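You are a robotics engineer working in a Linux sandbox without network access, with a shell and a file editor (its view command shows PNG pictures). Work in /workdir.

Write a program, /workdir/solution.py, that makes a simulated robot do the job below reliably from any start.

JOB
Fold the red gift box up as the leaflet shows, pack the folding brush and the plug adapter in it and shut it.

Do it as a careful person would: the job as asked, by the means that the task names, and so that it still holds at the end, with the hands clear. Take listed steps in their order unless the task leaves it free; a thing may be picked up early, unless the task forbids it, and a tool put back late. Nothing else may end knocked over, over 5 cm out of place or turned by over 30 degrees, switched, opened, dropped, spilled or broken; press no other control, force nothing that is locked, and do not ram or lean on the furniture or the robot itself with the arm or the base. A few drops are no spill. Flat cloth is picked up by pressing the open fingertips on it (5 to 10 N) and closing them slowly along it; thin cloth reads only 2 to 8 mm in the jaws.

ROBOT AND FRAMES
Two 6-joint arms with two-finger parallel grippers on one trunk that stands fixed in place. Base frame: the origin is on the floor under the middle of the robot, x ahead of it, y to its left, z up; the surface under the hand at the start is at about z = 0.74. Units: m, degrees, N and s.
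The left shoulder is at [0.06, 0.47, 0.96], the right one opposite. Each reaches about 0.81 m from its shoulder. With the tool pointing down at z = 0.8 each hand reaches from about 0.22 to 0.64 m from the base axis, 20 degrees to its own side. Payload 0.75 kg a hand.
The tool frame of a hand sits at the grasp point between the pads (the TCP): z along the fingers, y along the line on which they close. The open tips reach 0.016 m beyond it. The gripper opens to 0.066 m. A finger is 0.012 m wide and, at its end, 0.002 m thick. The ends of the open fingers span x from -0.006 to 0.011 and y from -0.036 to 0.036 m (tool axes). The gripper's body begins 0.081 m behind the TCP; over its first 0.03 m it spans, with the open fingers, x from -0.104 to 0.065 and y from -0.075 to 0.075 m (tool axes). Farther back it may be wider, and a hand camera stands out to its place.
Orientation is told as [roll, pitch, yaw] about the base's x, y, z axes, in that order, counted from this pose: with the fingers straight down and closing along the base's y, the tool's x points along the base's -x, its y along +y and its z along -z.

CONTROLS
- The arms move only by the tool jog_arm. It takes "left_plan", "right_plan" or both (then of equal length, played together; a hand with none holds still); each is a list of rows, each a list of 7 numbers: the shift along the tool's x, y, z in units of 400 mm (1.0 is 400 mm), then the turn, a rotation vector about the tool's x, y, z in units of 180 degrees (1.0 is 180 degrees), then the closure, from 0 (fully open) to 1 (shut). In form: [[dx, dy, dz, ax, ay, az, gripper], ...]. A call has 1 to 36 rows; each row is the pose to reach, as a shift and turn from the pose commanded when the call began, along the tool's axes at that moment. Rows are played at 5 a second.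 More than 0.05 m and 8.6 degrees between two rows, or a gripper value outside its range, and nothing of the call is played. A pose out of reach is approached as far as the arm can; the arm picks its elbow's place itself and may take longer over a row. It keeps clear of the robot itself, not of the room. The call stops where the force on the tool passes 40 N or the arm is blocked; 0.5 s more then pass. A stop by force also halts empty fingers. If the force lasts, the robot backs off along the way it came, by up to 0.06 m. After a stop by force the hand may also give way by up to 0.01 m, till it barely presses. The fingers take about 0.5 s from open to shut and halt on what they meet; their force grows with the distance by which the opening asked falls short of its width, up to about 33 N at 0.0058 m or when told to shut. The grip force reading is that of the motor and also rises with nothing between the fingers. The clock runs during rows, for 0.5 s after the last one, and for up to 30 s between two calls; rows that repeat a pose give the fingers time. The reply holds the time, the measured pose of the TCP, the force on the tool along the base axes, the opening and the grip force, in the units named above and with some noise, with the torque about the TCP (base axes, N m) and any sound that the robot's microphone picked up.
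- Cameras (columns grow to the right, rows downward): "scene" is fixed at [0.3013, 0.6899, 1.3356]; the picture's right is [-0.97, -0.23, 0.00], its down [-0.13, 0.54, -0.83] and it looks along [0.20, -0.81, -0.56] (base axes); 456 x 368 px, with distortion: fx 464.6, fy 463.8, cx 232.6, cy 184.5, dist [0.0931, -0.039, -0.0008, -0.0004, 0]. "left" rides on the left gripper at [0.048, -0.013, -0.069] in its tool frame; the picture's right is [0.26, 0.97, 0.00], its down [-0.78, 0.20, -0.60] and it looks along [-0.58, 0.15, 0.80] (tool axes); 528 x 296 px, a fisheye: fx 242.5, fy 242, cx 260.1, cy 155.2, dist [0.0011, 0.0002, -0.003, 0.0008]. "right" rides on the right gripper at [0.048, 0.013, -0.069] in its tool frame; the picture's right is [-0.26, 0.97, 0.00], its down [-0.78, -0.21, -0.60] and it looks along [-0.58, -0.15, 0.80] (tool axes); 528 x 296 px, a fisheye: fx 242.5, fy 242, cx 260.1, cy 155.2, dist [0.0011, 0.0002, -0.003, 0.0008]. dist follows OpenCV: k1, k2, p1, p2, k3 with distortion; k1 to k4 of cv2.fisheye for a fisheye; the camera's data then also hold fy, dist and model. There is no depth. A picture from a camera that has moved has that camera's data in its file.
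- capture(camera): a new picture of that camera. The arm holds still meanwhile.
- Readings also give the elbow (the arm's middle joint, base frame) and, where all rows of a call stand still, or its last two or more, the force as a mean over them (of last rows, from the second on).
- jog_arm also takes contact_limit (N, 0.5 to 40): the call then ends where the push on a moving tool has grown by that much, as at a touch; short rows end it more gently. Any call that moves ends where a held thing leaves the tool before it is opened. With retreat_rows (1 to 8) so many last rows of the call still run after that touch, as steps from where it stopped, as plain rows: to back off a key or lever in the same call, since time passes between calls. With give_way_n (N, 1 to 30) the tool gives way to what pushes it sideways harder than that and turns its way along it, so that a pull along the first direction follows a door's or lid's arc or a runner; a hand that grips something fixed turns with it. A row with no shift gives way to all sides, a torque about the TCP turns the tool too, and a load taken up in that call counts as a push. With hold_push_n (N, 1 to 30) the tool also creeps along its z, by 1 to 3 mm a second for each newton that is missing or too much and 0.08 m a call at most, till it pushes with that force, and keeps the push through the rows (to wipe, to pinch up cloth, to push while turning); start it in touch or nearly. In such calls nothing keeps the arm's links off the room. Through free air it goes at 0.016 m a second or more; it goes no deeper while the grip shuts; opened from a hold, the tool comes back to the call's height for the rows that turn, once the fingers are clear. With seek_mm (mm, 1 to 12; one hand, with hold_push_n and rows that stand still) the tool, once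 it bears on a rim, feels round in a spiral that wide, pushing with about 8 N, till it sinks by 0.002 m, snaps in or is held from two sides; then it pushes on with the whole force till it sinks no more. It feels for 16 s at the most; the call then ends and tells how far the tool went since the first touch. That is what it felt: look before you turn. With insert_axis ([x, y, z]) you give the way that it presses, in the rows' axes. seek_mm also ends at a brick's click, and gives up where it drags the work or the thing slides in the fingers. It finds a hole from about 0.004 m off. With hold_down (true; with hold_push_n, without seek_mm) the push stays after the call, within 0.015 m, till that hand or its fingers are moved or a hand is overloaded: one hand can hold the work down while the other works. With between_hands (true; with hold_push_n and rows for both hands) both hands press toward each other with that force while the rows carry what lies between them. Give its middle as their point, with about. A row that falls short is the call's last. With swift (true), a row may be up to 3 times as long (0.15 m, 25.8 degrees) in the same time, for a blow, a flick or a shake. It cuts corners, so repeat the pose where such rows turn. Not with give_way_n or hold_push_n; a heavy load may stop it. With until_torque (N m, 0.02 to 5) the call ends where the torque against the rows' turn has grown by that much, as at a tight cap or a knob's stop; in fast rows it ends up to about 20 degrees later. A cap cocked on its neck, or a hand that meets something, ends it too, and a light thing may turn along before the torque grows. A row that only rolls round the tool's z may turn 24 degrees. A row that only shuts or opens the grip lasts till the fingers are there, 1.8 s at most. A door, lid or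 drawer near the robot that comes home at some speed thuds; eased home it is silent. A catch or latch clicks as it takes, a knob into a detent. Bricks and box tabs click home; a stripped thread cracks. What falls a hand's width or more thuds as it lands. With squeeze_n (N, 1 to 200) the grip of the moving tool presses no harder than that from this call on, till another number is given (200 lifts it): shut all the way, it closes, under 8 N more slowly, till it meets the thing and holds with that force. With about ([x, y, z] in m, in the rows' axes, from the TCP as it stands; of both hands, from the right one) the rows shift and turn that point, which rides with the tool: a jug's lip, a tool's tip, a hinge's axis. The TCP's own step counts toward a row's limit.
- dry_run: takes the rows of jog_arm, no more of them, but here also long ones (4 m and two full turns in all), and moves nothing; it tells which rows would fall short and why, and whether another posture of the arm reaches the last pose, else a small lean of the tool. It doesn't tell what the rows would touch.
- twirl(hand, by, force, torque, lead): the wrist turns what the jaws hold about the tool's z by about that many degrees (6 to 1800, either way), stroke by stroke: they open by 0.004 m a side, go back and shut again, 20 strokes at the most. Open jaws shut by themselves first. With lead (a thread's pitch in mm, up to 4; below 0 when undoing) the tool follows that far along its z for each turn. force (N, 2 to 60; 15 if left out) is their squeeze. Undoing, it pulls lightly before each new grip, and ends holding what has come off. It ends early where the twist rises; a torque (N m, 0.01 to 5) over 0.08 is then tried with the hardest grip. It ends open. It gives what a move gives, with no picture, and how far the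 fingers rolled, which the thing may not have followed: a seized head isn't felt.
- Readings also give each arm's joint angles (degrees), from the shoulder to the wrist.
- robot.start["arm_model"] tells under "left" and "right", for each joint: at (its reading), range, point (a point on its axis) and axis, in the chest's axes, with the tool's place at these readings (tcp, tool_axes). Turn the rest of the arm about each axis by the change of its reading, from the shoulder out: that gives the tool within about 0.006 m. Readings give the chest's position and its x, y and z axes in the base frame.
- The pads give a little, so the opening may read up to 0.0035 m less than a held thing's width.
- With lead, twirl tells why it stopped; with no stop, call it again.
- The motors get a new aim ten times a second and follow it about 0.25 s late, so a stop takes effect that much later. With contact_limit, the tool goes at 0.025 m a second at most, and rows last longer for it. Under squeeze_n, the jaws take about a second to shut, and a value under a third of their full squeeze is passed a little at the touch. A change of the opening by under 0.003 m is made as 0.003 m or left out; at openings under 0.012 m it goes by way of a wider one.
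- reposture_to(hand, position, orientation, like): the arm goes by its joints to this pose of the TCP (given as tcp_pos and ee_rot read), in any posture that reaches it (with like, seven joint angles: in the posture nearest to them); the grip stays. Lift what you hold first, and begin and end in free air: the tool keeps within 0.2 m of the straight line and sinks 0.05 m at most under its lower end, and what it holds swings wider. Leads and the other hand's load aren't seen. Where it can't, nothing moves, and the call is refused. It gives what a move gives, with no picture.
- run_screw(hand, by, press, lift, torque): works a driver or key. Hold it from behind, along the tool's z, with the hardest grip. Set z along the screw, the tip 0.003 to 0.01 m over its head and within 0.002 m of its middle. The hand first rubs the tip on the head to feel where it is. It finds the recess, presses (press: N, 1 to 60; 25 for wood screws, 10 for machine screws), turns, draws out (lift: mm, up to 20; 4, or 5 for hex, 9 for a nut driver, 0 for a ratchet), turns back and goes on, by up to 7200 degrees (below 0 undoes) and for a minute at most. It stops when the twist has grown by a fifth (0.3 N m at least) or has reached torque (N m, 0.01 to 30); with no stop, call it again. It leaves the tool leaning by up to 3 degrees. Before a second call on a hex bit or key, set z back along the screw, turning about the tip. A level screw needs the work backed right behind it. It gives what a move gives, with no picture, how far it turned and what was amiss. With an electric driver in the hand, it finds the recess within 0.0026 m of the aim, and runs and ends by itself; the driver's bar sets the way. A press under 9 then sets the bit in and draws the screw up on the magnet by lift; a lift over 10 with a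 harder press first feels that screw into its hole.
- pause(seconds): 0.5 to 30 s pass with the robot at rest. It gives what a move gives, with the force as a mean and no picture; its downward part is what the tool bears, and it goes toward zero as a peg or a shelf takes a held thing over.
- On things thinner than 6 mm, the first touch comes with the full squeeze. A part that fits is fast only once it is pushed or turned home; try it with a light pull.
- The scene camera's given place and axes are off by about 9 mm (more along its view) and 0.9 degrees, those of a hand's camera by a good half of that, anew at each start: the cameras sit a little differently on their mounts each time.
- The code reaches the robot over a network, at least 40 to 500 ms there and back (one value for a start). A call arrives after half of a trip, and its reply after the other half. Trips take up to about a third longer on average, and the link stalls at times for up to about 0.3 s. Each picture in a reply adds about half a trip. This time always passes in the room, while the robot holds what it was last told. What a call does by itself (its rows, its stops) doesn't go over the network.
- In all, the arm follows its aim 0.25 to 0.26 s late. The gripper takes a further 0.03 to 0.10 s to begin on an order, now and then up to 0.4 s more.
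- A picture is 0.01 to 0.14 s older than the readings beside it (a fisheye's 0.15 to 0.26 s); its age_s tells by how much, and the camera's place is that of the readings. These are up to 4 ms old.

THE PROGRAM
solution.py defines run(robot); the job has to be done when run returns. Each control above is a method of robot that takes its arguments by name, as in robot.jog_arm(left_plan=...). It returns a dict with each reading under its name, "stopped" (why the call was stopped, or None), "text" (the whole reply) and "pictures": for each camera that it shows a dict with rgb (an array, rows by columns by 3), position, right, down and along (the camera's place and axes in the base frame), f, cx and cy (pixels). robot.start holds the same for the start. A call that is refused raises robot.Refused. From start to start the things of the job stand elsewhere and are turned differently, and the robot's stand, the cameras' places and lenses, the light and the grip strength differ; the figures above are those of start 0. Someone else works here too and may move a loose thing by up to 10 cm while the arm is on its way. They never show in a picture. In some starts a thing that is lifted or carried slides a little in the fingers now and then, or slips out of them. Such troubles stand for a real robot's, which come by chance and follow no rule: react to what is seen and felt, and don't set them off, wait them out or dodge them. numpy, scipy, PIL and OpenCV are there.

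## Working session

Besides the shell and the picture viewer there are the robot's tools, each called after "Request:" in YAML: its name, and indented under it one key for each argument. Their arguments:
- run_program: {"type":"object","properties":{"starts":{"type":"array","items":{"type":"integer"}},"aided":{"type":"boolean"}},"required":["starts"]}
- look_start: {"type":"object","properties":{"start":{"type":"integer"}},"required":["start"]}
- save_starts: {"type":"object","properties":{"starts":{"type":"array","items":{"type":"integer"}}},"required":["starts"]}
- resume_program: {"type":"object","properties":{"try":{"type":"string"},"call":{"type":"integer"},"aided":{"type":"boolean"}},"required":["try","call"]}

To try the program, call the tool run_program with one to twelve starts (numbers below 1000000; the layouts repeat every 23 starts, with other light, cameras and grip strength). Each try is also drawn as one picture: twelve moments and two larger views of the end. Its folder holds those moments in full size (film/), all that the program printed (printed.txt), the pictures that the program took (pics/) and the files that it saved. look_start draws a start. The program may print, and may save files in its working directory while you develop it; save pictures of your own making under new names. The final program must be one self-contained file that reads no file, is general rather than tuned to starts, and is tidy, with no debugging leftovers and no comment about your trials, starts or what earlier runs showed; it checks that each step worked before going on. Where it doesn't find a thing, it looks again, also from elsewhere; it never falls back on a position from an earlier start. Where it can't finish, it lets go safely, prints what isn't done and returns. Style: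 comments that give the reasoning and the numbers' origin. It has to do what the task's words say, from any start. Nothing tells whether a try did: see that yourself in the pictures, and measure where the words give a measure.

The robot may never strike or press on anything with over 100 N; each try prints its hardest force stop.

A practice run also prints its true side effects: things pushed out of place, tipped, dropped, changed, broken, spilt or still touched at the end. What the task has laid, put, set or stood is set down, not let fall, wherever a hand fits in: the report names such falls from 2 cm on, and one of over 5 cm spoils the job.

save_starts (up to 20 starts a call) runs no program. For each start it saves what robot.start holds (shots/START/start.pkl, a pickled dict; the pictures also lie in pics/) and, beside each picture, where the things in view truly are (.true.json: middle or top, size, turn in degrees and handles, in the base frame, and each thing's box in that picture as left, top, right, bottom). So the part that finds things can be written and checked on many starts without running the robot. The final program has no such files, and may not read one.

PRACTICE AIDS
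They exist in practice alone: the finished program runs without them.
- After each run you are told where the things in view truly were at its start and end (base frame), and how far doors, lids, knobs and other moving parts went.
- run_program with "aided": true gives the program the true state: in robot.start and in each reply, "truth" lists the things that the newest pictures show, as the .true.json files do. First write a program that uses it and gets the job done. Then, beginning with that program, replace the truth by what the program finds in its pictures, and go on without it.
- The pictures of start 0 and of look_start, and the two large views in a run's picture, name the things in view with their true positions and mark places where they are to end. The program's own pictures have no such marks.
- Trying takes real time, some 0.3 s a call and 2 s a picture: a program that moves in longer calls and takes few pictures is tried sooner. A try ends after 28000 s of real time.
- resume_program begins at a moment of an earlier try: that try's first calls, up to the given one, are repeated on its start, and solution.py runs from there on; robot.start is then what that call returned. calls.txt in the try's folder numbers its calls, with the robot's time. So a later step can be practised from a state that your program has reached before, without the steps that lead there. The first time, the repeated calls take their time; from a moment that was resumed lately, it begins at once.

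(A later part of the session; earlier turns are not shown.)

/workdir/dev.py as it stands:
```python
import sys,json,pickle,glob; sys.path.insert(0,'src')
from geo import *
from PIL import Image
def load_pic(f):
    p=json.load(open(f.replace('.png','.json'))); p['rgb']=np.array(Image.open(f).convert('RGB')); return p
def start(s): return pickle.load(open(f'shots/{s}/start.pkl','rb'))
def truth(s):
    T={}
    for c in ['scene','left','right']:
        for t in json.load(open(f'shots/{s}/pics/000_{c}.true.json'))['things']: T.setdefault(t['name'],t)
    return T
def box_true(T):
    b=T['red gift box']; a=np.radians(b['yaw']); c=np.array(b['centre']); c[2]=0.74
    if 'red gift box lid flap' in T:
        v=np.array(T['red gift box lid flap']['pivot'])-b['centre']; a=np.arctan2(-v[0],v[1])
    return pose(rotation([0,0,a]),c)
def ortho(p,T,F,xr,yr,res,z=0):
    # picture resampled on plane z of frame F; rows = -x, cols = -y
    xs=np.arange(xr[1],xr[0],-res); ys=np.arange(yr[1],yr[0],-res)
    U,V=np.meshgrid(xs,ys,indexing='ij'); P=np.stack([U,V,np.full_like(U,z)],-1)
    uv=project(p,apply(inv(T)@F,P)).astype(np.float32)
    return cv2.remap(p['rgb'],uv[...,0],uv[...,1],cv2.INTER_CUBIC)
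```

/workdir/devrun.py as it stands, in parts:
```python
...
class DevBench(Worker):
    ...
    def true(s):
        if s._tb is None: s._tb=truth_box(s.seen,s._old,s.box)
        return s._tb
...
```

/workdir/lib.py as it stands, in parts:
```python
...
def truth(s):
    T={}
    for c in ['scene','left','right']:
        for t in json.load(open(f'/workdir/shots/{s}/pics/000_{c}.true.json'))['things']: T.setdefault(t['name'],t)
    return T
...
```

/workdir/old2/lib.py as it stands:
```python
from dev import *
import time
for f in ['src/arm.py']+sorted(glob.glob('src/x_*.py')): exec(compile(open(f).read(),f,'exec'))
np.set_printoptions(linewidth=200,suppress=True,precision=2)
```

View /workdir/v/a.png

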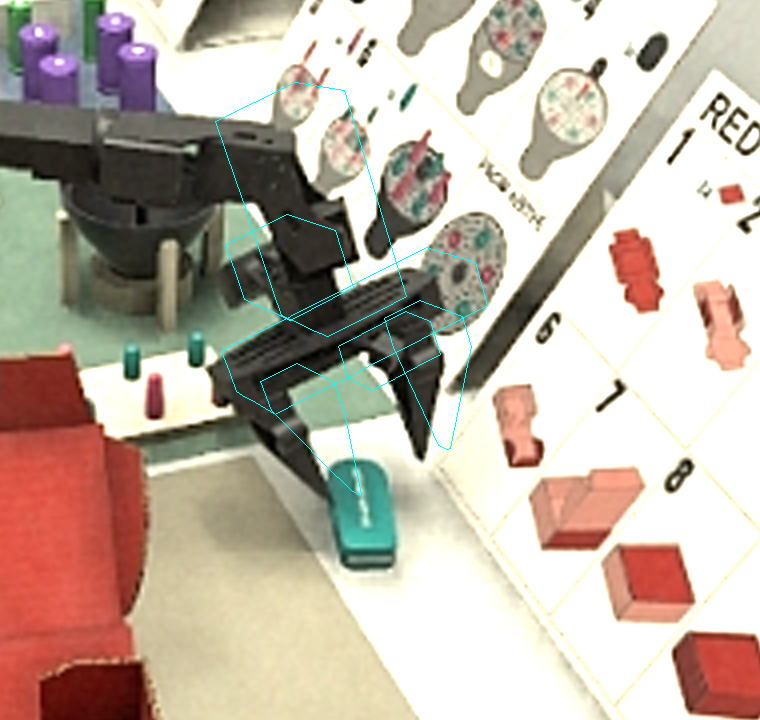

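```bash
cd /workdir; wc -l src/*.py; cat src/room.py; cat src/bench.py
```

```text
   268 src/arm.py
   231 src/bench.py
   110 src/box.py
    71 src/calibrate.py
   340 src/fold.py
   128 src/geo.py
   126 src/items.py
    35 src/main.py
   317 src/pack.py
    75 src/room.py
    54 src/shape.py
   154 src/shut.py
   286 src/station.py
   222 src/vision.py
  2417 total


# ---------------------------------------------------------------- the room

# The table seen from above, in cells of 4 mm.
CELL = 0.004
CELLS = np.stack(np.meshgrid(np.arange(0, 0.9, CELL), np.arange(-0.7, 0.7, CELL), TABLE, indexing="ij"), -1)[:, :, 0]


def mean_seen(values, extra=1e-6):
    """Mean over the views that saw something; `extra` more views are taken to have seen nothing there."""
    return np.nansum(values, 0) / (np.isfinite(values).sum(0) + extra)


def brightness(view):
    return np.log(view.rgb[..., 1:].mean(2) + 10)


def greenness(view):
    """0.07 to 0.25 on the green mat, over 0.45 on the brush, under 0.025 on the rest."""
    green = (view.rgb[..., 1] - view.rgb[..., 0]) / (view.rgb[..., 1] + 25)
    # The lightest things, table and paper, are white: what they show is the camera's cast.
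    light = view.rgb.min(2)
    return green - np.clip(np.median(green[light >= np.percentile(light, 90)]), -0.1, 0.1)


def table_edge(views, box):
    """y of the table's right edge: the sharpest straight fall in brightness on that side of the box."""
    light = np.array([view.at(brightness(view), CELLS) for view in views])
    falls = mean_seen(light[:, :, 2:] - light[:, :, :-2], 0.3)[int(0.25 / CELL):int(0.72 / CELL)]
    y = CELLS[0, 1:-1, 1]
    return y[np.argmax(np.median(falls, 0) * (y < box["y"] / 1000 - 0.05))]


def neighbour_heights(views):
    """Heights of what stands on the green mat next door: its cells that no picture shows green."""
    green = np.array([view.at(greenness(view), CELLS) for view in views])
    card = mean_seen([view.at(view.vote, CELLS) for view in views]) > 0.3
    mat = (green > 0.047) & (green < 0.35)
    mostly = mean_seen(np.where(np.isfinite(green), mat, np.nan)) > 0.5
    count, _, boxes, _ = cv2.connectedComponentsWithStats(cv2.morphologyEx(mostly.astype(np.uint8), cv2.MORPH_OPEN,
                                                                           np.ones((3, 3))))
    heights = np.zeros(CELLS.shape[:2])
    boxes = boxes[1:][boxes[1:, 4] * CELL ** 2 > 0.004]
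    if len(boxes):
        column, row = boxes[:, :2].min(0) + 3
        # The pegs along its side are under 0.055 m high; farther in stands a bowl of 0.11 m.
        heights[row:, column:] = 0.055
        heights[row + 15:, column + 32:] = 0.12
        bare = (mat.sum(0) >= 2) | mostly | card
        heights *= cv2.morphologyEx(np.uint8(~bare), cv2.MORPH_OPEN, np.ones((3, 3))) | (heights > 0.1)
    return heights


def cells_of(points):
    index = ((points[..., :2] - CELLS[0, 0, :2]) / CELL + 0.5).astype(int)
    return tuple(np.moveaxis(np.clip(index, 0, np.subtract(CELLS.shape[:2], 1)), -1, 0))


def distance_map(points):
    """For each cell its distance (mm, below 0 inside) from what the points cover, seen from above."""
    taken = np.zeros(CELLS.shape[:2], np.uint8)
    taken[cells_of(points)] = 1
    taken = cv2.morphologyEx(taken, cv2.MORPH_CLOSE, np.ones((5, 5)))
    outside, inside = (cv2.distanceTransform(mask, cv2.DIST_L2, 5) for mask in (1 - taken, taken))
    return 1000 * CELL * (outside - np.maximum(inside - 1, 0))


def standing_points(heights):
    """Points on the tops of what stands within the arms' reach: 12 mm apart, and all along the rims."""
    heights = cv2.dilate(heights, np.ones((5, 5)))      # blur in the pictures takes some 8 mm off the rims
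    keep = heights > cv2.erode(heights, np.ones((3, 3)))
    keep[::3, ::3] = True
    tops = (CELLS + heights[..., None] * Z)[keep & (heights > 0)]
    return tops[(tops[:, 0] < 0.8) & (np.abs(tops[:, 1]) < 0.55)]


# --------------------------------------------------------------- the bench

class Bench(Body):
    """The robot, with what it knows of the box and the room."""

    def __init__(self, robot):
        super().__init__(robot)
        self.box = None
        self.loose = {}           # creases that were bent since the last look, with their angles before
        self.items = {}           # poses by name of those seen on the table
        self.boxed = {}           # the same, in the box's frame, of those that lie in it
        self.fallen = set()       # the names of those that have slipped out of the fingers
        self.edge = -1.0          # y of the table's right edge
        # Until the table has been surveyed, anything on its far half may be 0.1 m high.
        self.standing = standing_points(0.1 * (CELLS[..., 0] > 0.55))

    def other(self, arm):
        return self.arms[1 - self.arms.index(arm)]

    def lying(self):
        return [item for item in ITEMS if item.name in self.items]

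    def scenery(self, *without):
        """Points on what lies and stands around the box."""
        return np.vstack([self.standing] + [item_points(item, self.items[item.name])
                                            for item in self.lying() if item not in without])

    def things(self, arm):
        """Points on all that this arm must not hit."""
        other = self.other(arm)
        card = [apply(self.box.pose, self.box.points())] if self.box else []
        return np.vstack(card + [self.scenery()] + other.parts(other.q, other.gap))

    def route(self, arm, goal, gap, least=8):
        """A way that passes things by that much (mm): straight out, across by the joints, straight in."""
        things = self.things(arm)

        def exits(T, gap):
            for back, up in ((0, 0), (0, 50), (50, 0), (50, 50), (0, 110), (90, 0), (60, 110), (0, 170)):
                end = move(0, 0, up) @ T @ move(0, 0, -back)
                q = arm.ik(polyline([T, end], 0.015, 5))
                if arm.slack(q[1:]) > -2:
                    room = arm.clearance(q, gap, things)
                    if room.min() > min(room[0], least) - 1.5:
                        yield back + up, end, q[-1]

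        ways = product(exits(arm.goal, arm.gap), list(exits(goal, gap)), (0, 70, 150))
        best = least, None
        for (out, start, q0), (back, _, q1), rise in sorted(ways, key=lambda w: w[0][0] + w[1][0] + w[2]):
            middle = arm.ik(move(0, 0, rise) @ arm.fk((q0 + q1) / 2))
            q = np.vstack([np.linspace(q0, middle, 14), np.linspace(middle, q1, 14)])
            if not arm.slack(q) > -2:
                continue
            lowest = 1000 * (apply(arm.fk(q), hand_points(gap))[..., 2].min() - TABLE)
            room = min(arm.clearance(q, max(gap, arm.gap), things).min(), lowest + 10)
            if room > best[0]:
                best = room, ([start] if out else [], [middle, q1] if rise else [q1], [goal] if back else [])
            if room > 25:
                break
        return best[1]

    def reach(self, arm, goal, gap=None):
        """Bring the hand to a true pose, clear of everything; without a gap, its grip stays."""
        width = arm.gap if gap is None else gap
        way = self.route(arm, goal, width)
        if not way and not self.other(arm).busy and not arm.busy:
            arm.busy = True
            try:
                self.park(self.other(arm))
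            finally:
                arm.busy = False
            way = self.route(arm, goal, width)
        if not (way := way or self.route(arm, goal, width, least=3)):
            raise Trouble(f"the {arm.hand} arm has no free way")
        out, across, back = way
        if out:
            self.go(arm, *out)
        self.swing(arm, *across, gap=gap)
        self.sync(arm, arm.aim)
        if back:
            self.go(arm, *back, hold=1)

    # ---- looking

    def view(self, arm=None):
        pic = self.picture(arm)
        camera = arm.camera(pic["q"]) if arm else camera_pose(pic)
        return View(pic, camera, STAND_PARTS + [part for arm in self.arms for part in arm.parts(arm.q, arm.gap)])

    def aim_camera(self, arm, target, distance=340, slope=40, veer=0):
        """Put the hand's camera that far (mm) from the target, looking down on it from its own side."""
        things, gap = self.things(arm), 66 if arm.empty else arm.gap
        changes = product((0, 50, 100, 160), (0, -12, 12, -24), (0, -20, 20, -40, 40))
        for farther, steeper, aside in sorted(changes, key=lambda c: c[0] / 3 + abs(c[1]) + abs(c[2]) * 0.7):
            # The clear part of the picture lies about 21 degrees off the fingers' axis.
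            T = (pose(p=target) @ turn(2, arm.heading(target) + veer + aside) @ turn(1, -slope - steeper)
                 @ move(0, 0, distance + farther) @ turn(1, 21) @ DOWN @ move(-48, 0, 69))
            q = arm.ik(T)[None]
            if arm.slack(q) > 5 and arm.clearance(q, gap, things)[0] > 40:
                if apart(T, arm.goal)[0] > 0.03 or apart(T, arm.goal)[1] > 8 or gap > arm.gap + 5:
                    self.reach(arm, T, None if arm.load else gap)
                return
        raise Trouble(f"the {arm.hand} hand has no place to look from")

    def overview(self, veer=0):
        """Both hands stand back and look at the box."""
        points = apply(self.box.pose, self.box.points())
        target = (points.min(0) + points.max(0)) / 2
        for arm in sorted(self.arms, key=lambda arm: np.linalg.norm(arm.goal[:3, 3] - target)):
            self.aim_camera(arm, target, veer=veer * np.sign(arm.shoulder[1]))
        return [self.view(arm) for arm in self.arms]

    def park(self, arm):
        """Out of the other arm's way."""
        side = np.sign(arm.shoulder[1])
        self.reach(arm, move(350, 380 * side, 1020) @ turn(2, -30 * side) @ DOWN)

    def expect(self, **angles):
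        """Take it that creases now stand at these angles, until the next look."""
        self.loose = {name: self.box[name] for name in angles} | self.loose
        self.box = self.box.but(**angles)

    def look(self):
        """See where the box is and how its loose creases stand; if that fails, from other sides too."""
        for veer in (0, -30, 25):
            views = self.overview(veer)
            box = see_box(views, self.box, self.loose)
            # If that fits badly, the box may have been moved, or the creases may have stayed as they were.
            for guess in [self.box] + [self.box.but(**self.loose)] * bool(self.loose):
                if mismatch(views, box) > 0.015:
                    again = see_box(views, search_box(views, guess, 140, 48)[0], [name for name in PANELS if self.box[name]])
                    box = min(box, again, key=lambda box: mismatch(views, box))
            if mismatch(views, box) < 0.04:
                # Red on red, the double wall's inside is hardly seen; but the tabs leave it no choice.
                self.box, self.loose = box.but(rim=82, inner=98) if box.locked else box, {}
                return
        raise Trouble("the box does not look as it should")

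    def glance(self, arm):
        """A last look from just over the work: it takes out what is left of this arm's errors."""
        views = [self.view(arm)]
        box = see_box(views, self.box, self.loose, shift=3.5)
        if mismatch(views, box) > 0.1 or apart(box.pose, self.box.pose)[0] > 0.014:
            raise Trouble("the box is not where it was")
        self.box = box

    def find_blank(self, veer):
        """Search the scene picture and, if that isn't enough, the hands' pictures from more and more places."""
        def search(views):
            # By area the blank is much the same end for end, so its edges tell which way round it lies.
            found = [search_box(views, Box(x=380, y=-80, yaw=yaw), 300, 42) for yaw in (0, 90, 180, -90)]
            return max(found, key=lambda entry: sum(locate_camera(view, entry[0])[2] for view in views))

        views = [self.view()]
        for y in (None, 0, -200, 200):
            if y is not None:
                for arm in self.arms:
                    self.aim_camera(arm, mm(380, y, 740), distance=400)
                views += [self.view(arm) for arm in self.arms] + [self.view()]
            box, share = search(views)
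            if share > 0.35:
                self.box = box
                self.box, share = search(views + self.overview(veer))
                if share > 0.45:
                    return
        raise Trouble("the flat box was not found")

    def calibrate(self):
        """Find the blank and the arms' errors; anew if the blank was moved meanwhile."""
        for arm in self.arms:
            self.sync(arm, arm.q)
        for attempt, veer in enumerate((0, -30, 25, 0)):
            self.find_blank(veer)
            sights, views = {arm: [] for arm in self.arms}, []

            def note(view):
                sight = sight_of(view, self.box)
                views.append(view)
                if sight:
                    sights[view.pic["arm"]].append(sight)
                    self.box, good = fit_errors(sights, self.box)
                    return good

            for view in self.overview():
                note(view)
            for arm in self.arms:
                self.park(self.other(arm))
                pic = views[self.arms.index(arm)].pic
                for q in telling_postures(arm, pic, self.box, self.things(arm), 10, attempt):
                    if self.route(arm, arm.fk(q), 66):
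                        self.reach(arm, arm.fk(q), 66)
                        note(self.view(arm))
            last = self.overview()
            good = [note(view) for view in last][-1]
            for view in views:
                view.camera = view.pic["arm"].camera(view.pic["q"])
            before, after = (see_box(pair, self.box) for pair in (views[:2], last))
            shift, angle = apart(before.pose, after.pose)
            if good and min(good) >= 9 and shift < 0.003 and angle < 1:
                return views
        raise Trouble("the arms could not be calibrated")

    def sweep(self, x):
        """Pictures of a strip across the table, x mm ahead."""
        views = []
        for arm in self.arms:
            side = np.sign(arm.shoulder[1])
            for y in (-190, -40, 110, 260):
                self.aim_camera(arm, mm(x, side * y, 740), distance=310, slope=35)
                views.append(self.view(arm))
        return views

    def note_item(self, item, views, allowed=True):
        """Search the table as far as the hands get. Gives the item as it lies, or None."""
        x, y, _ = np.moveaxis(CELLS, -1, 0)
        allowed = allowed & (x > 0.15) & (x < 0.73) & (y > self.edge) & (y < 0.5) & (distance_map(self.standing) > 12)
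        kinds = KINDS[item.name][:None if item.name in self.fallen else 1]
        T, score, item = max(((*find_item(kind, views, allowed), kind) for kind in kinds), key=lambda entry: entry[1])
        if score > item.least:
            self.items[item.name] = T
            return item

    def survey(self, views):
        """Learn where the table ends and what is on it."""
        views = views[-2:] + self.sweep(580)
        self.edge = table_edge(views, self.box)
        self.standing = standing_points(neighbour_heights(views))
        for item in ITEMS:
            self.note_item(item, views)
```

```bash
cd /workdir; cat src/pack.py; cat src/shape.py
```

```text
# ----------------------------------------------------------------- packing

# The items lie side by side, clear of where the wings and the flap come down. The fingers
# widen upward: at the back they pass between the ears, and at the front they have to lean
# off the wall, so the adapter is set down on one edge.
SLOTS = {BRUSH.name: [move(0, 38, CARD)],
         ADAPTER.name: [move(x, -17, CARD + 2) @ turn(0, -8) for x in (-30, 30)]}
FLOOR = mm(-82, -49), mm(82, 68)   # corners of the floor's part that the wings and the flap leave free


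def grasp(lean, roll, spin, skew=0):
    """The hand across an item, in its frame, with the lowest fingertip corner 4 mm over the table."""
    up = 4 + 6 * np.abs(np.sin(np.radians(lean))) + 28 * np.abs(np.sin(np.radians(roll)))
    return (turn(2, skew) @ move(-5 * np.tan(np.radians(lean)), 0, up) @ turn(1, lean) @ turn(0, roll)
            @ turn(2, spin) @ DOWN @ FINGERTIP)


def grasp_table(*ranges):
    """Grasps from the most upright and square on."""
    lean, roll, spin, skew = np.array(list(product(*ranges))).T
    G = grasp(lean, roll, spin, skew)[np.argsort(np.abs(lean) + 2 * np.abs(roll) + 2 * np.abs(skew), kind="stable")]
    return G[apply(G, np.vstack(BLOCK_POINTS))[..., 2].min(1) > 0.008]


# The first fit between the box's walls; the others reach farther and do for sliding an item nearer.
NEAT_GRASPS = grasp_table(range(-30, 31, 5), (-6, 0, 6), (0, 180), (0,))
FAR_GRASPS = grasp_table(range(-50, 51, 5), (-12, -6, 0, 6, 12), (0, 180), range(-30, 31, 10))


def down_onto(T):
    return np.stack([move(0, 0, 45) @ T, T], -3)


def reachable(arm, T, grasps, things, spare, most):
    """The numbers of the first few grasps that the arm can make on an item at T."""
    joints = arm.ik(down_onto(T @ grasps))
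    return list(islice((k for k in np.flatnonzero(arm.slack(joints) > spare)
                        if arm.clearance(joints[k], 66, things).min() > 3), most))


def near(T, distance):
    return np.linalg.norm(CELLS - T[:3, 3], axis=-1) < distance


def lies_well(bench, name):
    """Whether an item is in the box and in nothing's way: the brush has to leave the adapter its room."""
    if name not in bench.boxed:
        return False
    points = item_points(KINDS[name][0], bench.boxed[name])[:, :2]
    return np.all((points > FLOOR[0]) & (points < FLOOR[1])) and (ADAPTER.name in bench.boxed or points[:, 1].min() > 0.008)


def unbox(bench, item):
    """From now on the box stays where it is, and an item in it is treated like one on the table."""
    if item.name in bench.boxed:
        bench.items[item.name] = bench.box.pose @ bench.boxed.pop(item.name)


def locate(bench, item):
    """Find an item, from close by where it last was and then all over the table. Gives it as it lies."""
    unbox(bench, item)
    last, found, views = bench.items.get(item.name), None, []
    if last is not None:
        for arm in sorted(bench.arms, key=lambda arm: np.linalg.norm(last[:3, 3] - arm.shoulder)):
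            bench.aim_camera(arm, last[:3, 3], distance=250, slope=22)
            views.append(bench.view(arm))
            if found := bench.note_item(item, views, near(last, 0.15)):
                break
    for x in (580, 430, 290, 650):
        found = found or bench.note_item(item, bench.sweep(x))
    if not found:
        raise Trouble(f"the {item.name} was not found")
    T = inv(bench.box.pose) @ bench.items[item.name]
    if np.all(np.abs(T[:2, 3]) < mm(88, 62)):
        bench.boxed[item.name] = move(0, 0, CARD) @ T
        del bench.items[item.name]
    return found


def close_in(bench, arm, item, G, gap):
    """Bring the hand down to an item, after a last look from just above it. Gives the item's pose."""
    T = bench.items[item.name]
    bench.clear_for(arm, down_onto(T @ G), gap)
    bench.reach(arm, down_onto(T @ G)[0], 66)
    arm.busy = True
    seen, score = find_item(item, [bench.view(arm)], near(T, 0.13))
    if score > item.least:
        seen[2, 3] = T[2, 3]
        seen = min(seen, seen @ turn(2, 180), key=lambda S: apart(S, T)[1])
        if apart(seen, T)[0] > 0.014 or apart(seen, T)[1] > 15:
            raise Trouble(f"the {item.name} is not where it was")
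        T = seen
    elif not bench.failures:      # from so close it may merely be hard to see, but a second search has to show that
        raise Trouble(f"the {item.name} is not seen where it was")
    bench.go(arm, *down_onto(T @ G), gap=gap, hold=1)
    return T


def take(bench, arm, item, G, gap, askew):
    """Grip an item. `askew` is by how much (mm) it may be wider in the fingers than it is."""
    bench.items[item.name] = close_in(bench, arm, item, G, gap)
    if not -5 < bench.grip(arm, arm.goal, 25) - item.size[1] < askew:
        raise Trouble(f"the {item.name} was not gripped by its sides")
    arm.load = inv(G) @ move(0, 0, item.size[2] / 2), np.array([item.reach, item.size[1] / 2, item.size[2] / 2])
    return bench.items.pop(item.name)


def carry(bench, arm, item, G, origin, goal, move_there, play):
    """Bring the held item to `goal` and open by `play`; if the way fails with it still in the hand, put it back."""
    try:
        move_there()
    except Trouble:
        goal = arm.now @ inv(G)
        goal[2, 3] = TABLE
        if arm.gap > item.size[1] - 6:
            goal = origin
            bench.reach(arm, down_onto(goal @ G)[0])
            bench.go(arm, goal @ G, hold=1)
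        else:
            bench.fallen.add(item.name)
        raise
    finally:
        bench.items[item.name], arm.load = goal, None
    bench.release(arm, min(arm.gap + play, 66))


def with_box(bench, things):
    return np.vstack([things, apply(bench.box.pose, bench.box.points())])


def low_distance(points):
    """The distance map of what is low enough to be in a sliding thing's way."""
    return distance_map(points[points[:, 2] < TABLE + 0.07])


def plan_slide(bench, item, things, wanted, grasps=FAR_GRASPS, turns=range(-80, 81, 20)):
    """An arm, its grasp and the item's path over the table to the nearest place that is wanted; or None."""
    T, distance = bench.items[item.name], low_distance(things)

    def margin(T):
        points = item_points(item, T)
        return min(distance[cells_of(points)].min(), 1000 * (points[..., 1].min() - bench.edge) - 20)

    offers = [(arm, grasps[k]) for arm in bench.arms for k in reachable(arm, T, grasps, things, 3, 12)]
    moves = sorted(product(range(30, 200, 20), range(0, 360, 20), turns), key=lambda m: m[0] + abs(m[2]))
    for far, heading, turned in moves * bool(offers):
        goal = pose(p=turn(2, heading)[:3, 0] * far / 1000) @ T @ turn(2, turned)
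        path = polyline([T, goal], 0.012, 4)
        if margin(goal) > 20 and margin(path) > min(margin(T), 10) - 2 and wanted(goal):
            for arm, G in offers:
                q = arm.ik(np.array([*path, move(0, 0, 45) @ goal]) @ G)
                if arm.slack(q) > 3 and arm.clearance(q, 66, things).min() > 3:
                    return arm, G, path


def slide(bench, item, arm, G, path):
    """Move an item along the table between the fingers."""
    bench.clear_for(arm, path @ G, 66)
    carry(bench, arm, item, G, take(bench, arm, item, G, 66, 22), path[-1],
          lambda: bench.go(arm, *move(0, 0, 3) @ path[1:] @ G, path[-1] @ G, hold=1), 30)
    bench.leave(arm, down_onto(path[-1] @ G)[0])


def drag(bench, item, arm, G, path):
    """Draw an item along the table with the fingertips on its top."""
    close_in(bench, arm, item, G, 16)
    bench.go(arm, arm.goal, push=7, hold=1)
    bench.items[item.name] = path[-1]
    bench.go(arm, *path[1:] @ G, push=2 * unit((path[-1] - path[0])[:3, 3]) - 7 * Z, hold=1)
    bench.leave(arm, down_onto(path[-1] @ G)[0])


def make_room(bench, options):
    """Slide an item out of the way that keeps the box from a good place. Tells whether that could be done."""
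    lying = bench.lying()
    for group in [[item] for item in lying[::-1]] + [lying] * (len(lying) > 1):
        places = bench.better_place(options, bench.scenery(*group))
        if not places:
            continue
        way = bench.plan(places[-1], options, bench.scenery(*group)).way
        swept = np.vstack([*apply(polyline([bench.box.pose, *places], 0.012, 3), bench.box.points()),
                           *apply(places[-1] @ way.poses, hand_points(way.gap))])
        distance = low_distance(swept)
        for item in group:
            def room(T):
                return distance[cells_of(item_points(item, T))].min()

            if room(bench.items[item.name]) < 20:
                item = locate(bench, item)
                if plan := plan_slide(bench, item, with_box(bench, bench.scenery(item)), lambda T: room(T) > 30):
                    slide(bench, item, *plan)
                    return True
    return False


def fits_in(bench, item):
    """A test of whether the hand's poses in the box's frame are clear of its walls and, nearly, of the other item."""
    card = raised(bench.box)
    others = np.vstack([card] + [item_points(other, bench.boxed[other.name]) for other in ITEMS
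                                 if other.name in bench.boxed and other.name != item.name])
    return lambda poses, gap: hand_distance(poses, gap, card).min() > 3 and hand_distance(poses, gap, others).min() > -3


def fitting_grasps(bench, item):
    """The grasps with which the item fits into a slot, each with its ways down there."""
    fits, fitting = fits_in(bench, item), []
    for G in NEAT_GRASPS:
        # The way down is nearer to the box's middle than the slot is.
        ways = [move(0, -200 * slot[1, 3] * np.array([1, 1, 0]), [80, 30, 0]) @ slot @ turn(2, flip) @ G
                for slot, flip in product(SLOTS[item.name], (0, 180))]
        fitting.append((G, [poses for poses in ways if fits(poses, item.size[1] + 6)]))
    return [(G, ways) for G, ways in fitting if ways]


def presses_on(item, tilts):
    return np.array([pressing((0, 0, item.size[2]), heading, tilt, spin, 16)
                     for tilt, heading, spin in product(tilts, range(0, 360, 20), (0, 180))])


def clear_box_of(bench, item, arm, G, path):
    """Move the box out of the way of an item's slide."""
    q, card = arm.ik(down_onto(path[::2] @ G).reshape(-1, 4, 4)), bench.box.points()[::2]
    distance = distance_map(item_points(item, path).reshape(-1, 3))

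    def suits(_, frame):
        points = apply(frame, card)
        return distance[cells_of(points)].min() > 30 and arm.clearance(q, 66, points).min() > 10

    bench.station([Way(None, np.array([move(0, 0, 80) @ turn(2, spin) @ DOWN]), 66, suits=suits) for spin in (0, 180)])


def fetch(bench, item, fitting):
    """Slide an item to where one of the fitting grasps can be made; if it is too far to be gripped, drag it nearer."""
    neat, around = np.reshape([G for G, _ in fitting[:22]], (-1, 4, 4)), bench.scenery(item)
    presses = presses_on(item, (20, 30, 40, 50))
    for means, later, spare, how in ((slide, neat, 14, ()), (drag, FAR_GRASPS, 12, (presses, [0]))):
        for things in (with_box(bench, around), around):
            def wanted(T):
                return any(reachable(arm, T, later, things, spare, 1) for arm in bench.arms)

            if plan := plan_slide(bench, item, things, wanted, *how):
                if things is around:
                    clear_box_of(bench, item, *plan)
                return means(bench, item, *plan)
    raise Trouble(f"the {item.name} lies where no hand can move it")


def packing_ways(bench, item, fitting):
    """Ways to lower the item into one of its slots, with grasps that an arm can make where it lies."""
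    T, card, ways = bench.items[item.name], raised(bench.box), []
    grasps = np.reshape([G for G, _ in fitting], (-1, 4, 4))
    for arm in bench.arms:
        offers = []
        for k in reachable(arm, T, grasps, bench.scenery(item), ENOUGH, 14):
            def suits(by, frame, arm=arm, q=arm.ik(down_onto(T @ grasps[k]))):
                return by is arm and arm.clearance(q, 66, apply(frame, card)).min() > 3

            offers += [Way((grasps[k], poses), poses, item.size[1] + 6, suits=suits) for poses in fitting[k][1]]
        ways += offers[:20]
    return ways


def repacking_ways(bench, item, fitting):
    """The same for an item that has fallen into the box and lies badly there."""
    T, fits, gap = bench.boxed[item.name], fits_in(bench, item), item.size[1] + 10
    return [Way((G, poses), np.array([*down_onto(T @ G), *poses]), gap)
            for G, ways in fitting if fits(down_onto(T @ G), np.array([66, gap])) for poses in ways][:40]


def centre(bench, item):
    """Draw an item in the box off the walls, so that the fingers fit round it."""
    T, fits = bench.boxed[item.name], fits_in(bench, item)
    goal = T.copy()
    goal[:2, 3] = mm(0, -12 * (len(bench.boxed) > 1)) - T[:2, 0] * (item.reach - item.size[0] / 2) / 2000
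    path = polyline([T, goal], 0.008, 4)
    ways = [Way(G, np.array([*down_onto(T @ G), *down_onto(goal @ G)[::-1]]), 16) for G in presses_on(item, (5, 15))]
    arm, G, _ = bench.station([way for way in ways if fits(way.poses, np.array([66, 16, 16, 16]))])
    unbox(bench, item)
    drag(bench, item, arm, G, bench.box.pose @ path)
    bench.look()


def pack_item(bench, names):
    for _ in range(4):
        item = locate(bench, KINDS[names[0]][0])
        if lies_well(bench, item.name):
            return
        fitting, boxed = fitting_grasps(bench, item), item.name in bench.boxed
        if ways := (repacking_ways if boxed else packing_ways)(bench, item, fitting):
            break
        if boxed:
            centre(bench, item)
        else:
            fetch(bench, item, fitting)
    else:
        raise Trouble(f"the {item.name} could not be brought within reach")
    arm, (G, poses), _ = bench.station(ways)
    unbox(bench, item)
    poses, origin = bench.box.pose @ poses, take(bench, arm, item, G, item.size[1] + 10 if boxed else 66, 5)

    def move_there():
        bench.go(arm, move(0, 0, 20) @ arm.goal)
        bench.reach(arm, poses[0])
        if arm.gap < item.size[1] - 6:
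            raise Trouble(f"the {item.name} slipped out")
        bench.go(arm, *poses[1:], hold=1)
        if arm.now[2, 3] - arm.goal[2, 3] > 0.011:
            raise Trouble(f"the {item.name} did not get down to the floor")

    carry(bench, arm, item, G, origin, poses[-1] @ inv(G), move_there, 6)
    bench.leave(arm, move(0, 0, 80) @ arm.goal)
    # Setting one down may have shifted the other.
    for other in ITEMS:
        if other.name == item.name or other.name in bench.boxed:
            locate(bench, other)


# ---------------------------------------------------------- the hand's shape
# In the tool frame, in mm, from the robot's data and its outline in the scene camera.
# The fingers are pyramids that end at z = 16. The blocks (lowest and highest corner) are
# the rail, the motor and the two camera brackets.

BLOCKS = np.array([[(-32, -76, -100), (30, 76, -71)], [(-40, -28, -230), (28, 28, -100)],
                   [(-115, -24, -135), (-40, 24, -95)], [(30, -24, -92), (62, 24, -70)]], float)
FINGERTIP = move(-3, 0, -16)      # from the middle of the fingers' ends to the TCP
STAND = 0.18, 0.845               # the robot keeps its hands out of x and z both below these


def lattice(low, high, step):
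    """Points (m) on the edges of a block (mm)."""
    ticks = [np.linspace(a, b, int(np.ceil((b - a) / step)) + 1) for a, b in zip(low, high)]
    grid = np.stack(np.meshgrid(*ticks), -1).reshape(-1, 3)
    return grid[((grid == low) | (grid == high)).sum(1) >= 2] / 1000


BLOCK_POINTS = [lattice(*block, 20) for block in BLOCKS]
STAND_PARTS = [lattice((0, y, 760), (160, y + 100, 820), 40) for y in range(-500, 500, 100)]
LINK_POINTS = lattice((-35, -35, 0), (35, 35, 300), 35)


def hand_parts(gap):
    """Points that span the two fingers and the blocks."""
    back = np.array([0, 22, 44, 66, 87.0])
    w = np.minimum(back, 66)
    finger = np.vstack([np.c_[3 - 0.05 * w + side * (6 + 0.33 * w), gap / 2 + outer * (2 + 0.38 * w), 16 - back]
                        for side in (1, -1) for outer in (0, 1)]) / 1000
    return [finger, finger * (1, -1, 1), *BLOCK_POINTS]


def hand_points(gap):
    return np.vstack(hand_parts(gap))


def block(a, b, c):
    """Distance from a block, given how far a point lies outside of it along each axis."""
    outside = np.sqrt(np.maximum(a, 0) ** 2 + np.maximum(b, 0) ** 2 + np.maximum(c, 0) ** 2)
    return outside + np.minimum(np.maximum(np.maximum(a, b), c), 0)


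def hand_distance(T, gap, points):
    """Least distance (mm, below 0 inside) of the points from the hand, for each of its poses."""
    x, y, z = np.moveaxis(apply(inv(T), points).astype(np.float32) * 1000, -1, 0)
    w, y = np.clip(16 - z, 0, 66), np.abs(y)
    out = y - np.asarray(gap)[..., None] / 2
    d = block(0.95 * (np.abs(x - 3 + 0.05 * w) - 6 - 0.33 * w), np.maximum(-out, 0.93 * (out - 2 - 0.38 * w)),
              np.maximum(z - 16, -71 - z))
    for (x0, _, z0), (x1, y1, z1) in BLOCKS:
        d = np.minimum(d, block(np.maximum(x0 - x, x - x1), y - y1, np.maximum(z0 - z, z - z1)))
    return d.min(-1, initial=999)
```

```bash
cd /workdir; cat lib.py | head -60; python3 - <<'E'
import json,glob
for n in range(23):
    f=sorted(glob.glob(f'shots/{n}/pics/*scene*.true.json'))
    if not f: f=sorted(glob.glob(f'shots/{n}/**/*.true.json',recursive=True))
    seen={}
    for g in sorted(glob.glob(f'shots/{n}/**/*.true.json',recursive=True)):
        t=json.load(open(g))
        if n==0 and g==f[0]: print(json.dumps(t)[:3000])
E
```

```text
import json,pickle,glob,time,sys
from PIL import Image
for f in 'geo shape arm box vision'.split()+[f for f in 'calibrate room items bench station fold pack shut main'.split() if glob.glob(f'/workdir/src/{f}.py')]: exec(compile(open(f'/workdir/src/{f}.py').read(),f'src/{f}.py','exec'))
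np.set_printoptions(linewidth=200,suppress=True,precision=2)
def start(s): return pickle.load(open(f'/workdir/shots/{s}/start.pkl','rb'))
def truth(s):
    T={}
    for c in ['scene','left','right']:
        for t in json.load(open(f'/workdir/shots/{s}/pics/000_{c}.true.json'))['things']: T.setdefault(t['name'],t)
    return T
def box_true(T):
    b=T['red gift box']; a=b['yaw']; c=np.array(b['centre'])
    if 'red gift box lid flap' in T:
        v=np.array(T['red gift box lid flap']['pivot'])-b['centre']; a=np.degrees(np.arctan2(-v[0],v[1]))
    return Box(x=c[0]*1000,y=c[1]*1000,yaw=a)
def draw(box,view,k=2,camera=None):
    im=cv2.resize(view.pic['rgb'],None,fx=k,fy=k,interpolation=cv2.INTER_CUBIC); fr=panel_frames(box,view.camera if camera is None else camera)
    hid=cv2.resize(1-view.open,None,fx=k,fy=k)>.5; im[hid]=im[hid]//2+np.uint8([0,0,60])
    uv=project(view.pic,on_panels(fr,EDGE_PANEL,np.c_[EDGE_START,edge_height(fr,0)]))
    for p in np.split(uv,EDGE_CUTS): cv2.polylines(im,[np.round(((np.clip(p,-900,1500)+.5)*k-.5)*16).astype(np.int32)],True,(0,255,0),1,cv2.LINE_AA,4)
    return im
def tile(ims,cols,out='v/a.png'):
    h=max(i.shape[0] for i in ims); w=max(i.shape[1] for i in ims); W=np.zeros((h*((len(ims)+cols-1)//cols),w*cols,3),np.uint8)
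    for j,i in enumerate(ims): W[j//cols*h:j//cols*h+i.shape[0],j%cols*w:j%cols*w+i.shape[1]]=i
    Image.fromarray(W).save(out)
def load_views(run):
    L=pickle.load(open(glob.glob(f'/workdir/runs/{run}*/log.pkl')[0] if '_' not in run else f'/workdir/runs/{run}/log.pkl','rb')); out=[]
    s=int(run.split('start')[1])%23; arms={h:Arm(h,start(s)) for h in('left','right')}
    for e in L:
        v=View(e['pic'],e['camera']); v.open=np.unpackbits(e['open'])[:v.open.size].reshape(v.open.shape).astype(float); v.vote=(v.vote*v.open).astype(np.float32); v.e=e; out.append(v)
    return out
def true_item(s,it):
    t=truth(s%23)[it.name]; return pose(p=[*t['centre'][:2],TABLE])@turn(2,t['yaw']+(90 if it is ADAPTER else 0))@move(-9*(it is ADAPTER),0,0)
{"time_s": 0.0, "things": [{"name": "red gift box", "centre": [0.3, -0.108, 0.741], "size": [0.183, 0.133, 0.003], "yaw": -17.0, "tilt": 0, "foot_top_z": [0.74, 0.743], "box": [263, 173, 371, 234]}, {"name": "folding brush", "centre": [0.602, 0.066, 0.75], "size": [0.096, 0.041, 0.02], "yaw": 158.0, "tilt": 0, "foot_top_z": [0.74, 0.76], "box": [125, 213, 171, 247]}, {"name": "red gift box inside", "top": [0.3, -0.107, 0.743], "size": [0.156, 0.096], "yaw": -17.0}, {"name": "plug adapter", "centre": [0.5, -0.222, 0.751], "size": [0.038, 0.064, 0.022], "yaw": -4.0, "tilt": 0, "foot_top_z": [0.74, 0.762], "box": [226, 147, 246, 166]}, {"name": "red gift box lid", "centre": [0.353, 0.069, 0.741], "moves": "turns", "axis": [0.96, -0.29, 0.0], "pivot": [0.335, 0.01, 0.741], "now": -0.0, "shut_open": [90.0, 0.0], "box": [220, 221, 339, 299]}, {"name": "red gift box lid flap", "centre": [0.377, 0.151, 0.741], "handles": [[0.382, 0.167, 0.741]], "moves": "turns", "axis": [0.96, -0.29, 0.0], "pivot": [0.37, 0.128, 0.741], "now": -0.0, "shut_open":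 [90.0, 0.0], "box": [214, 260, 310, 315]}, {"name": "red gift box back wall", "centre": [0.327, -0.017, 0.741], "moves": "turns", "axis": [0.96, -0.29, 0.0], "pivot": [0.319, -0.045, 0.741], "now": -0.0, "shut_open": [90.0, 0.0], "box": [250, 205, 351, 253]}, {"name": "red gift box left lid wing", "centre": [0.25, 0.103, 0.741], "handles": [[0.235, 0.122, 0.741]], "moves": "turns", "axis": [0.29, 0.96, 0.0], "pivot": [0.27, 0.094, 0.741], "now": 0.0, "shut_open": [90.0, 0.0], "box": [314, 253, 354, 299]}, {"name": "red gift box right lid wing", "centre": [0.457, 0.041, 0.741], "handles": [[0.48, 0.049, 0.741]], "moves": "turns", "axis": [-0.29, -0.96, 0.0], "pivot": [0.436, 0.044, 0.741], "now": 0.0, "shut_open": [90.0, 0.0], "box": [204, 221, 250, 257]}, {"name": "short finger", "centre": [0.465, 0.195, 0.76], "size": [0.014, 0.014, 0.033], "yaw": -90.0, "tilt": 0, "foot_top_z": [0.744, 0.777], "box": [195, 281, 204, 297]}, {"name": "red gift box right front ear", "centre": [0.388, -0.231, 0.741], "handles": [[0.378, -0.252, 0.741]], "moves": "turns", "axis": [-0.96, 0.29, 0.0], "pivot": [0.397, -0.204, 0.741], "now": -0.0, "shut_open": [90.0, 0.0], "box": [267, 156, 299, 173]}, {"name": "red gift box left back ear", "centre": [0.211, 0.015, 0.741], "handles": [[0.229, 0.033, 0.741]], "moves": "turns", "axis": [0.96, -0.29, 0.0], "pivot": [0.202, -0.013, 0.741], "now": 0.0, "shut_open": [90.0, 0.0], "box": [343, 233, 380, 262]}, {"name": "red gift box right back ear", "centre": [0.441, -0.054, 0.741], "handles": [[0.444, -0.031, 0.741]], "moves": "turns", "axis": [0.96, -0.29, 0.0], "pivot": [0.434, -0.082, 0.741], "now": 0.0, "shut_open": [90.0, 0.0], "box": [231, 196, 262, 220]}, {"name": "long finger", "centre": [0.465, 0.245, 0.766], "size": [0.014, 0.014, 0.044],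 "yaw": -90.0, "tilt": 0, "foot_top_z": [0.744, 0.788], "box": [185, 301, 195, 322]}, {"name": "long finger", "centre": [0.515, 0.195, 0.766], "si
```

View /workdir/start0/pics/000_scene.png

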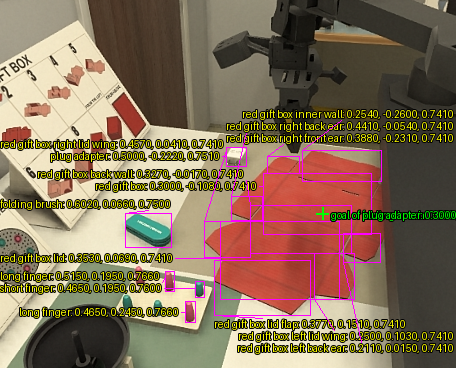

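```bash
cd /workdir; python3 - <<'E'
from lib import *
names=set()
for n in range(23):
    T=truth(n)
    names|=set(T)
    print(n,[(k,T[k].get('centre'),T[k].get('size'),T[k].get('yaw'),T[k].get('tilt'),T[k].get('foot_top_z')) for k in T if 'leaf' in k or 'card' in k or 'sheet' in k], 'brush',T.get('folding brush',{}).get('centre'),'ad',T.get('plug adapter',{}).get('centre'))
print(names)
E
ls runs/099_start22; grep -i leaf runs/099_start22/*.txt | head
```

```text
0 [] brush [0.602, 0.066, 0.75] ad [0.5, -0.222, 0.751]
1 [] brush [0.572, -0.182, 0.75] ad [0.655, 0.159, 0.751]
2 [] brush [0.568, -0.027, 0.75] ad [0.557, -0.259, 0.751]
3 [] brush [0.621, 0.116, 0.75] ad [0.577, -0.158, 0.751]
4 [] brush [0.501, 0.196, 0.75] ad [0.566, -0.065, 0.751]
5 [] brush [0.682, 0.152, 0.75] ad [0.596, -0.167, 0.751]
6 [] brush [0.651, 0.102, 0.75] ad [0.617, -0.127, 0.751]
7 [] brush [0.476, -0.124, 0.75] ad [0.576, -0.071, 0.751]
8 [] brush [0.575, -0.019, 0.75] ad [0.59, -0.214, 0.751]
9 [] brush [0.612, 0.048, 0.75] ad [0.554, -0.162, 0.751]
10 [] brush [0.582, 0.061, 0.75] ad [0.607, -0.234, 0.751]
11 [] brush [0.585, 0.053, 0.75] ad [0.584, -0.211, 0.751]
12 [] brush [0.555, 0.018, 0.75] ad [0.511, -0.109, 0.751]
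13 [] brush [0.607, -0.176, 0.75] ad [0.583, -0.069, 0.751]
14 [] brush [0.579, -0.013, 0.75] ad [0.652, -0.219, 0.751]
15 [] brush [0.601, 0.094, 0.75] ad [0.628, -0.046, 0.751]
16 [] brush [0.603, 0.085, 0.75] ad [0.551, -0.192, 0.751]
17 [] brush [0.616, 0.161, 0.75] ad [0.62, -0.147, 0.751]
18 [] brush [0.553, 0.026, 0.75] ad [0.57, -0.083, 0.751]
19 [] brush [0.594, 0.051, 0.75] ad [0.693, -0.238, 0.751]
20 [] brush [0.588, 0.161, 0.75] ad [0.564, -0.081, 0.751]
21 [] brush [0.576, -0.116, 0.75] ad [0.543, -0.233, 0.751]
22 [] brush [0.66, 0.152, 0.75] ad [0.616, -0.172, 0.751]
{'red gift box front wall', 'red gift box inner wall', 'red gift box right side', 'red gift box left front ear', 'red gift box left back ear', 'large roller', 'red gift box back wall', 'lamp lens', 'red gift box right lid wing', 'heat dial', 'red gift box right back ear', 'red gift box lid', 'short finger', 'red gift box lid flap', 'plug adapter', 'red gift box right front ear', 'folding brush', 'air baffle', 'small roller', 'red gift box wall top', 'red gift box left lid wing', 'center button', 'medium roller', 'red gift box', 'long finger', 'red gift box left side', 'red gift box inside'}
calls.txt
ck_s0_107.pkl
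ck_s10_789.pkl
ck_s11_847.pkl
ck_s12_858.pkl
ck_s1_254.pkl
ck_s2_290.pkl
ck_s3_390.pkl
ck_s4_422.pkl
ck_s5_467.pkl
ck_s6_467.pkl
ck_s7_588.pkl
ck_s8_657.pkl
ck_s9_765.pkl
dev.txt
devlib_used.py
film
film.png
log.pkl
pics
printed.txt
solution.py
```

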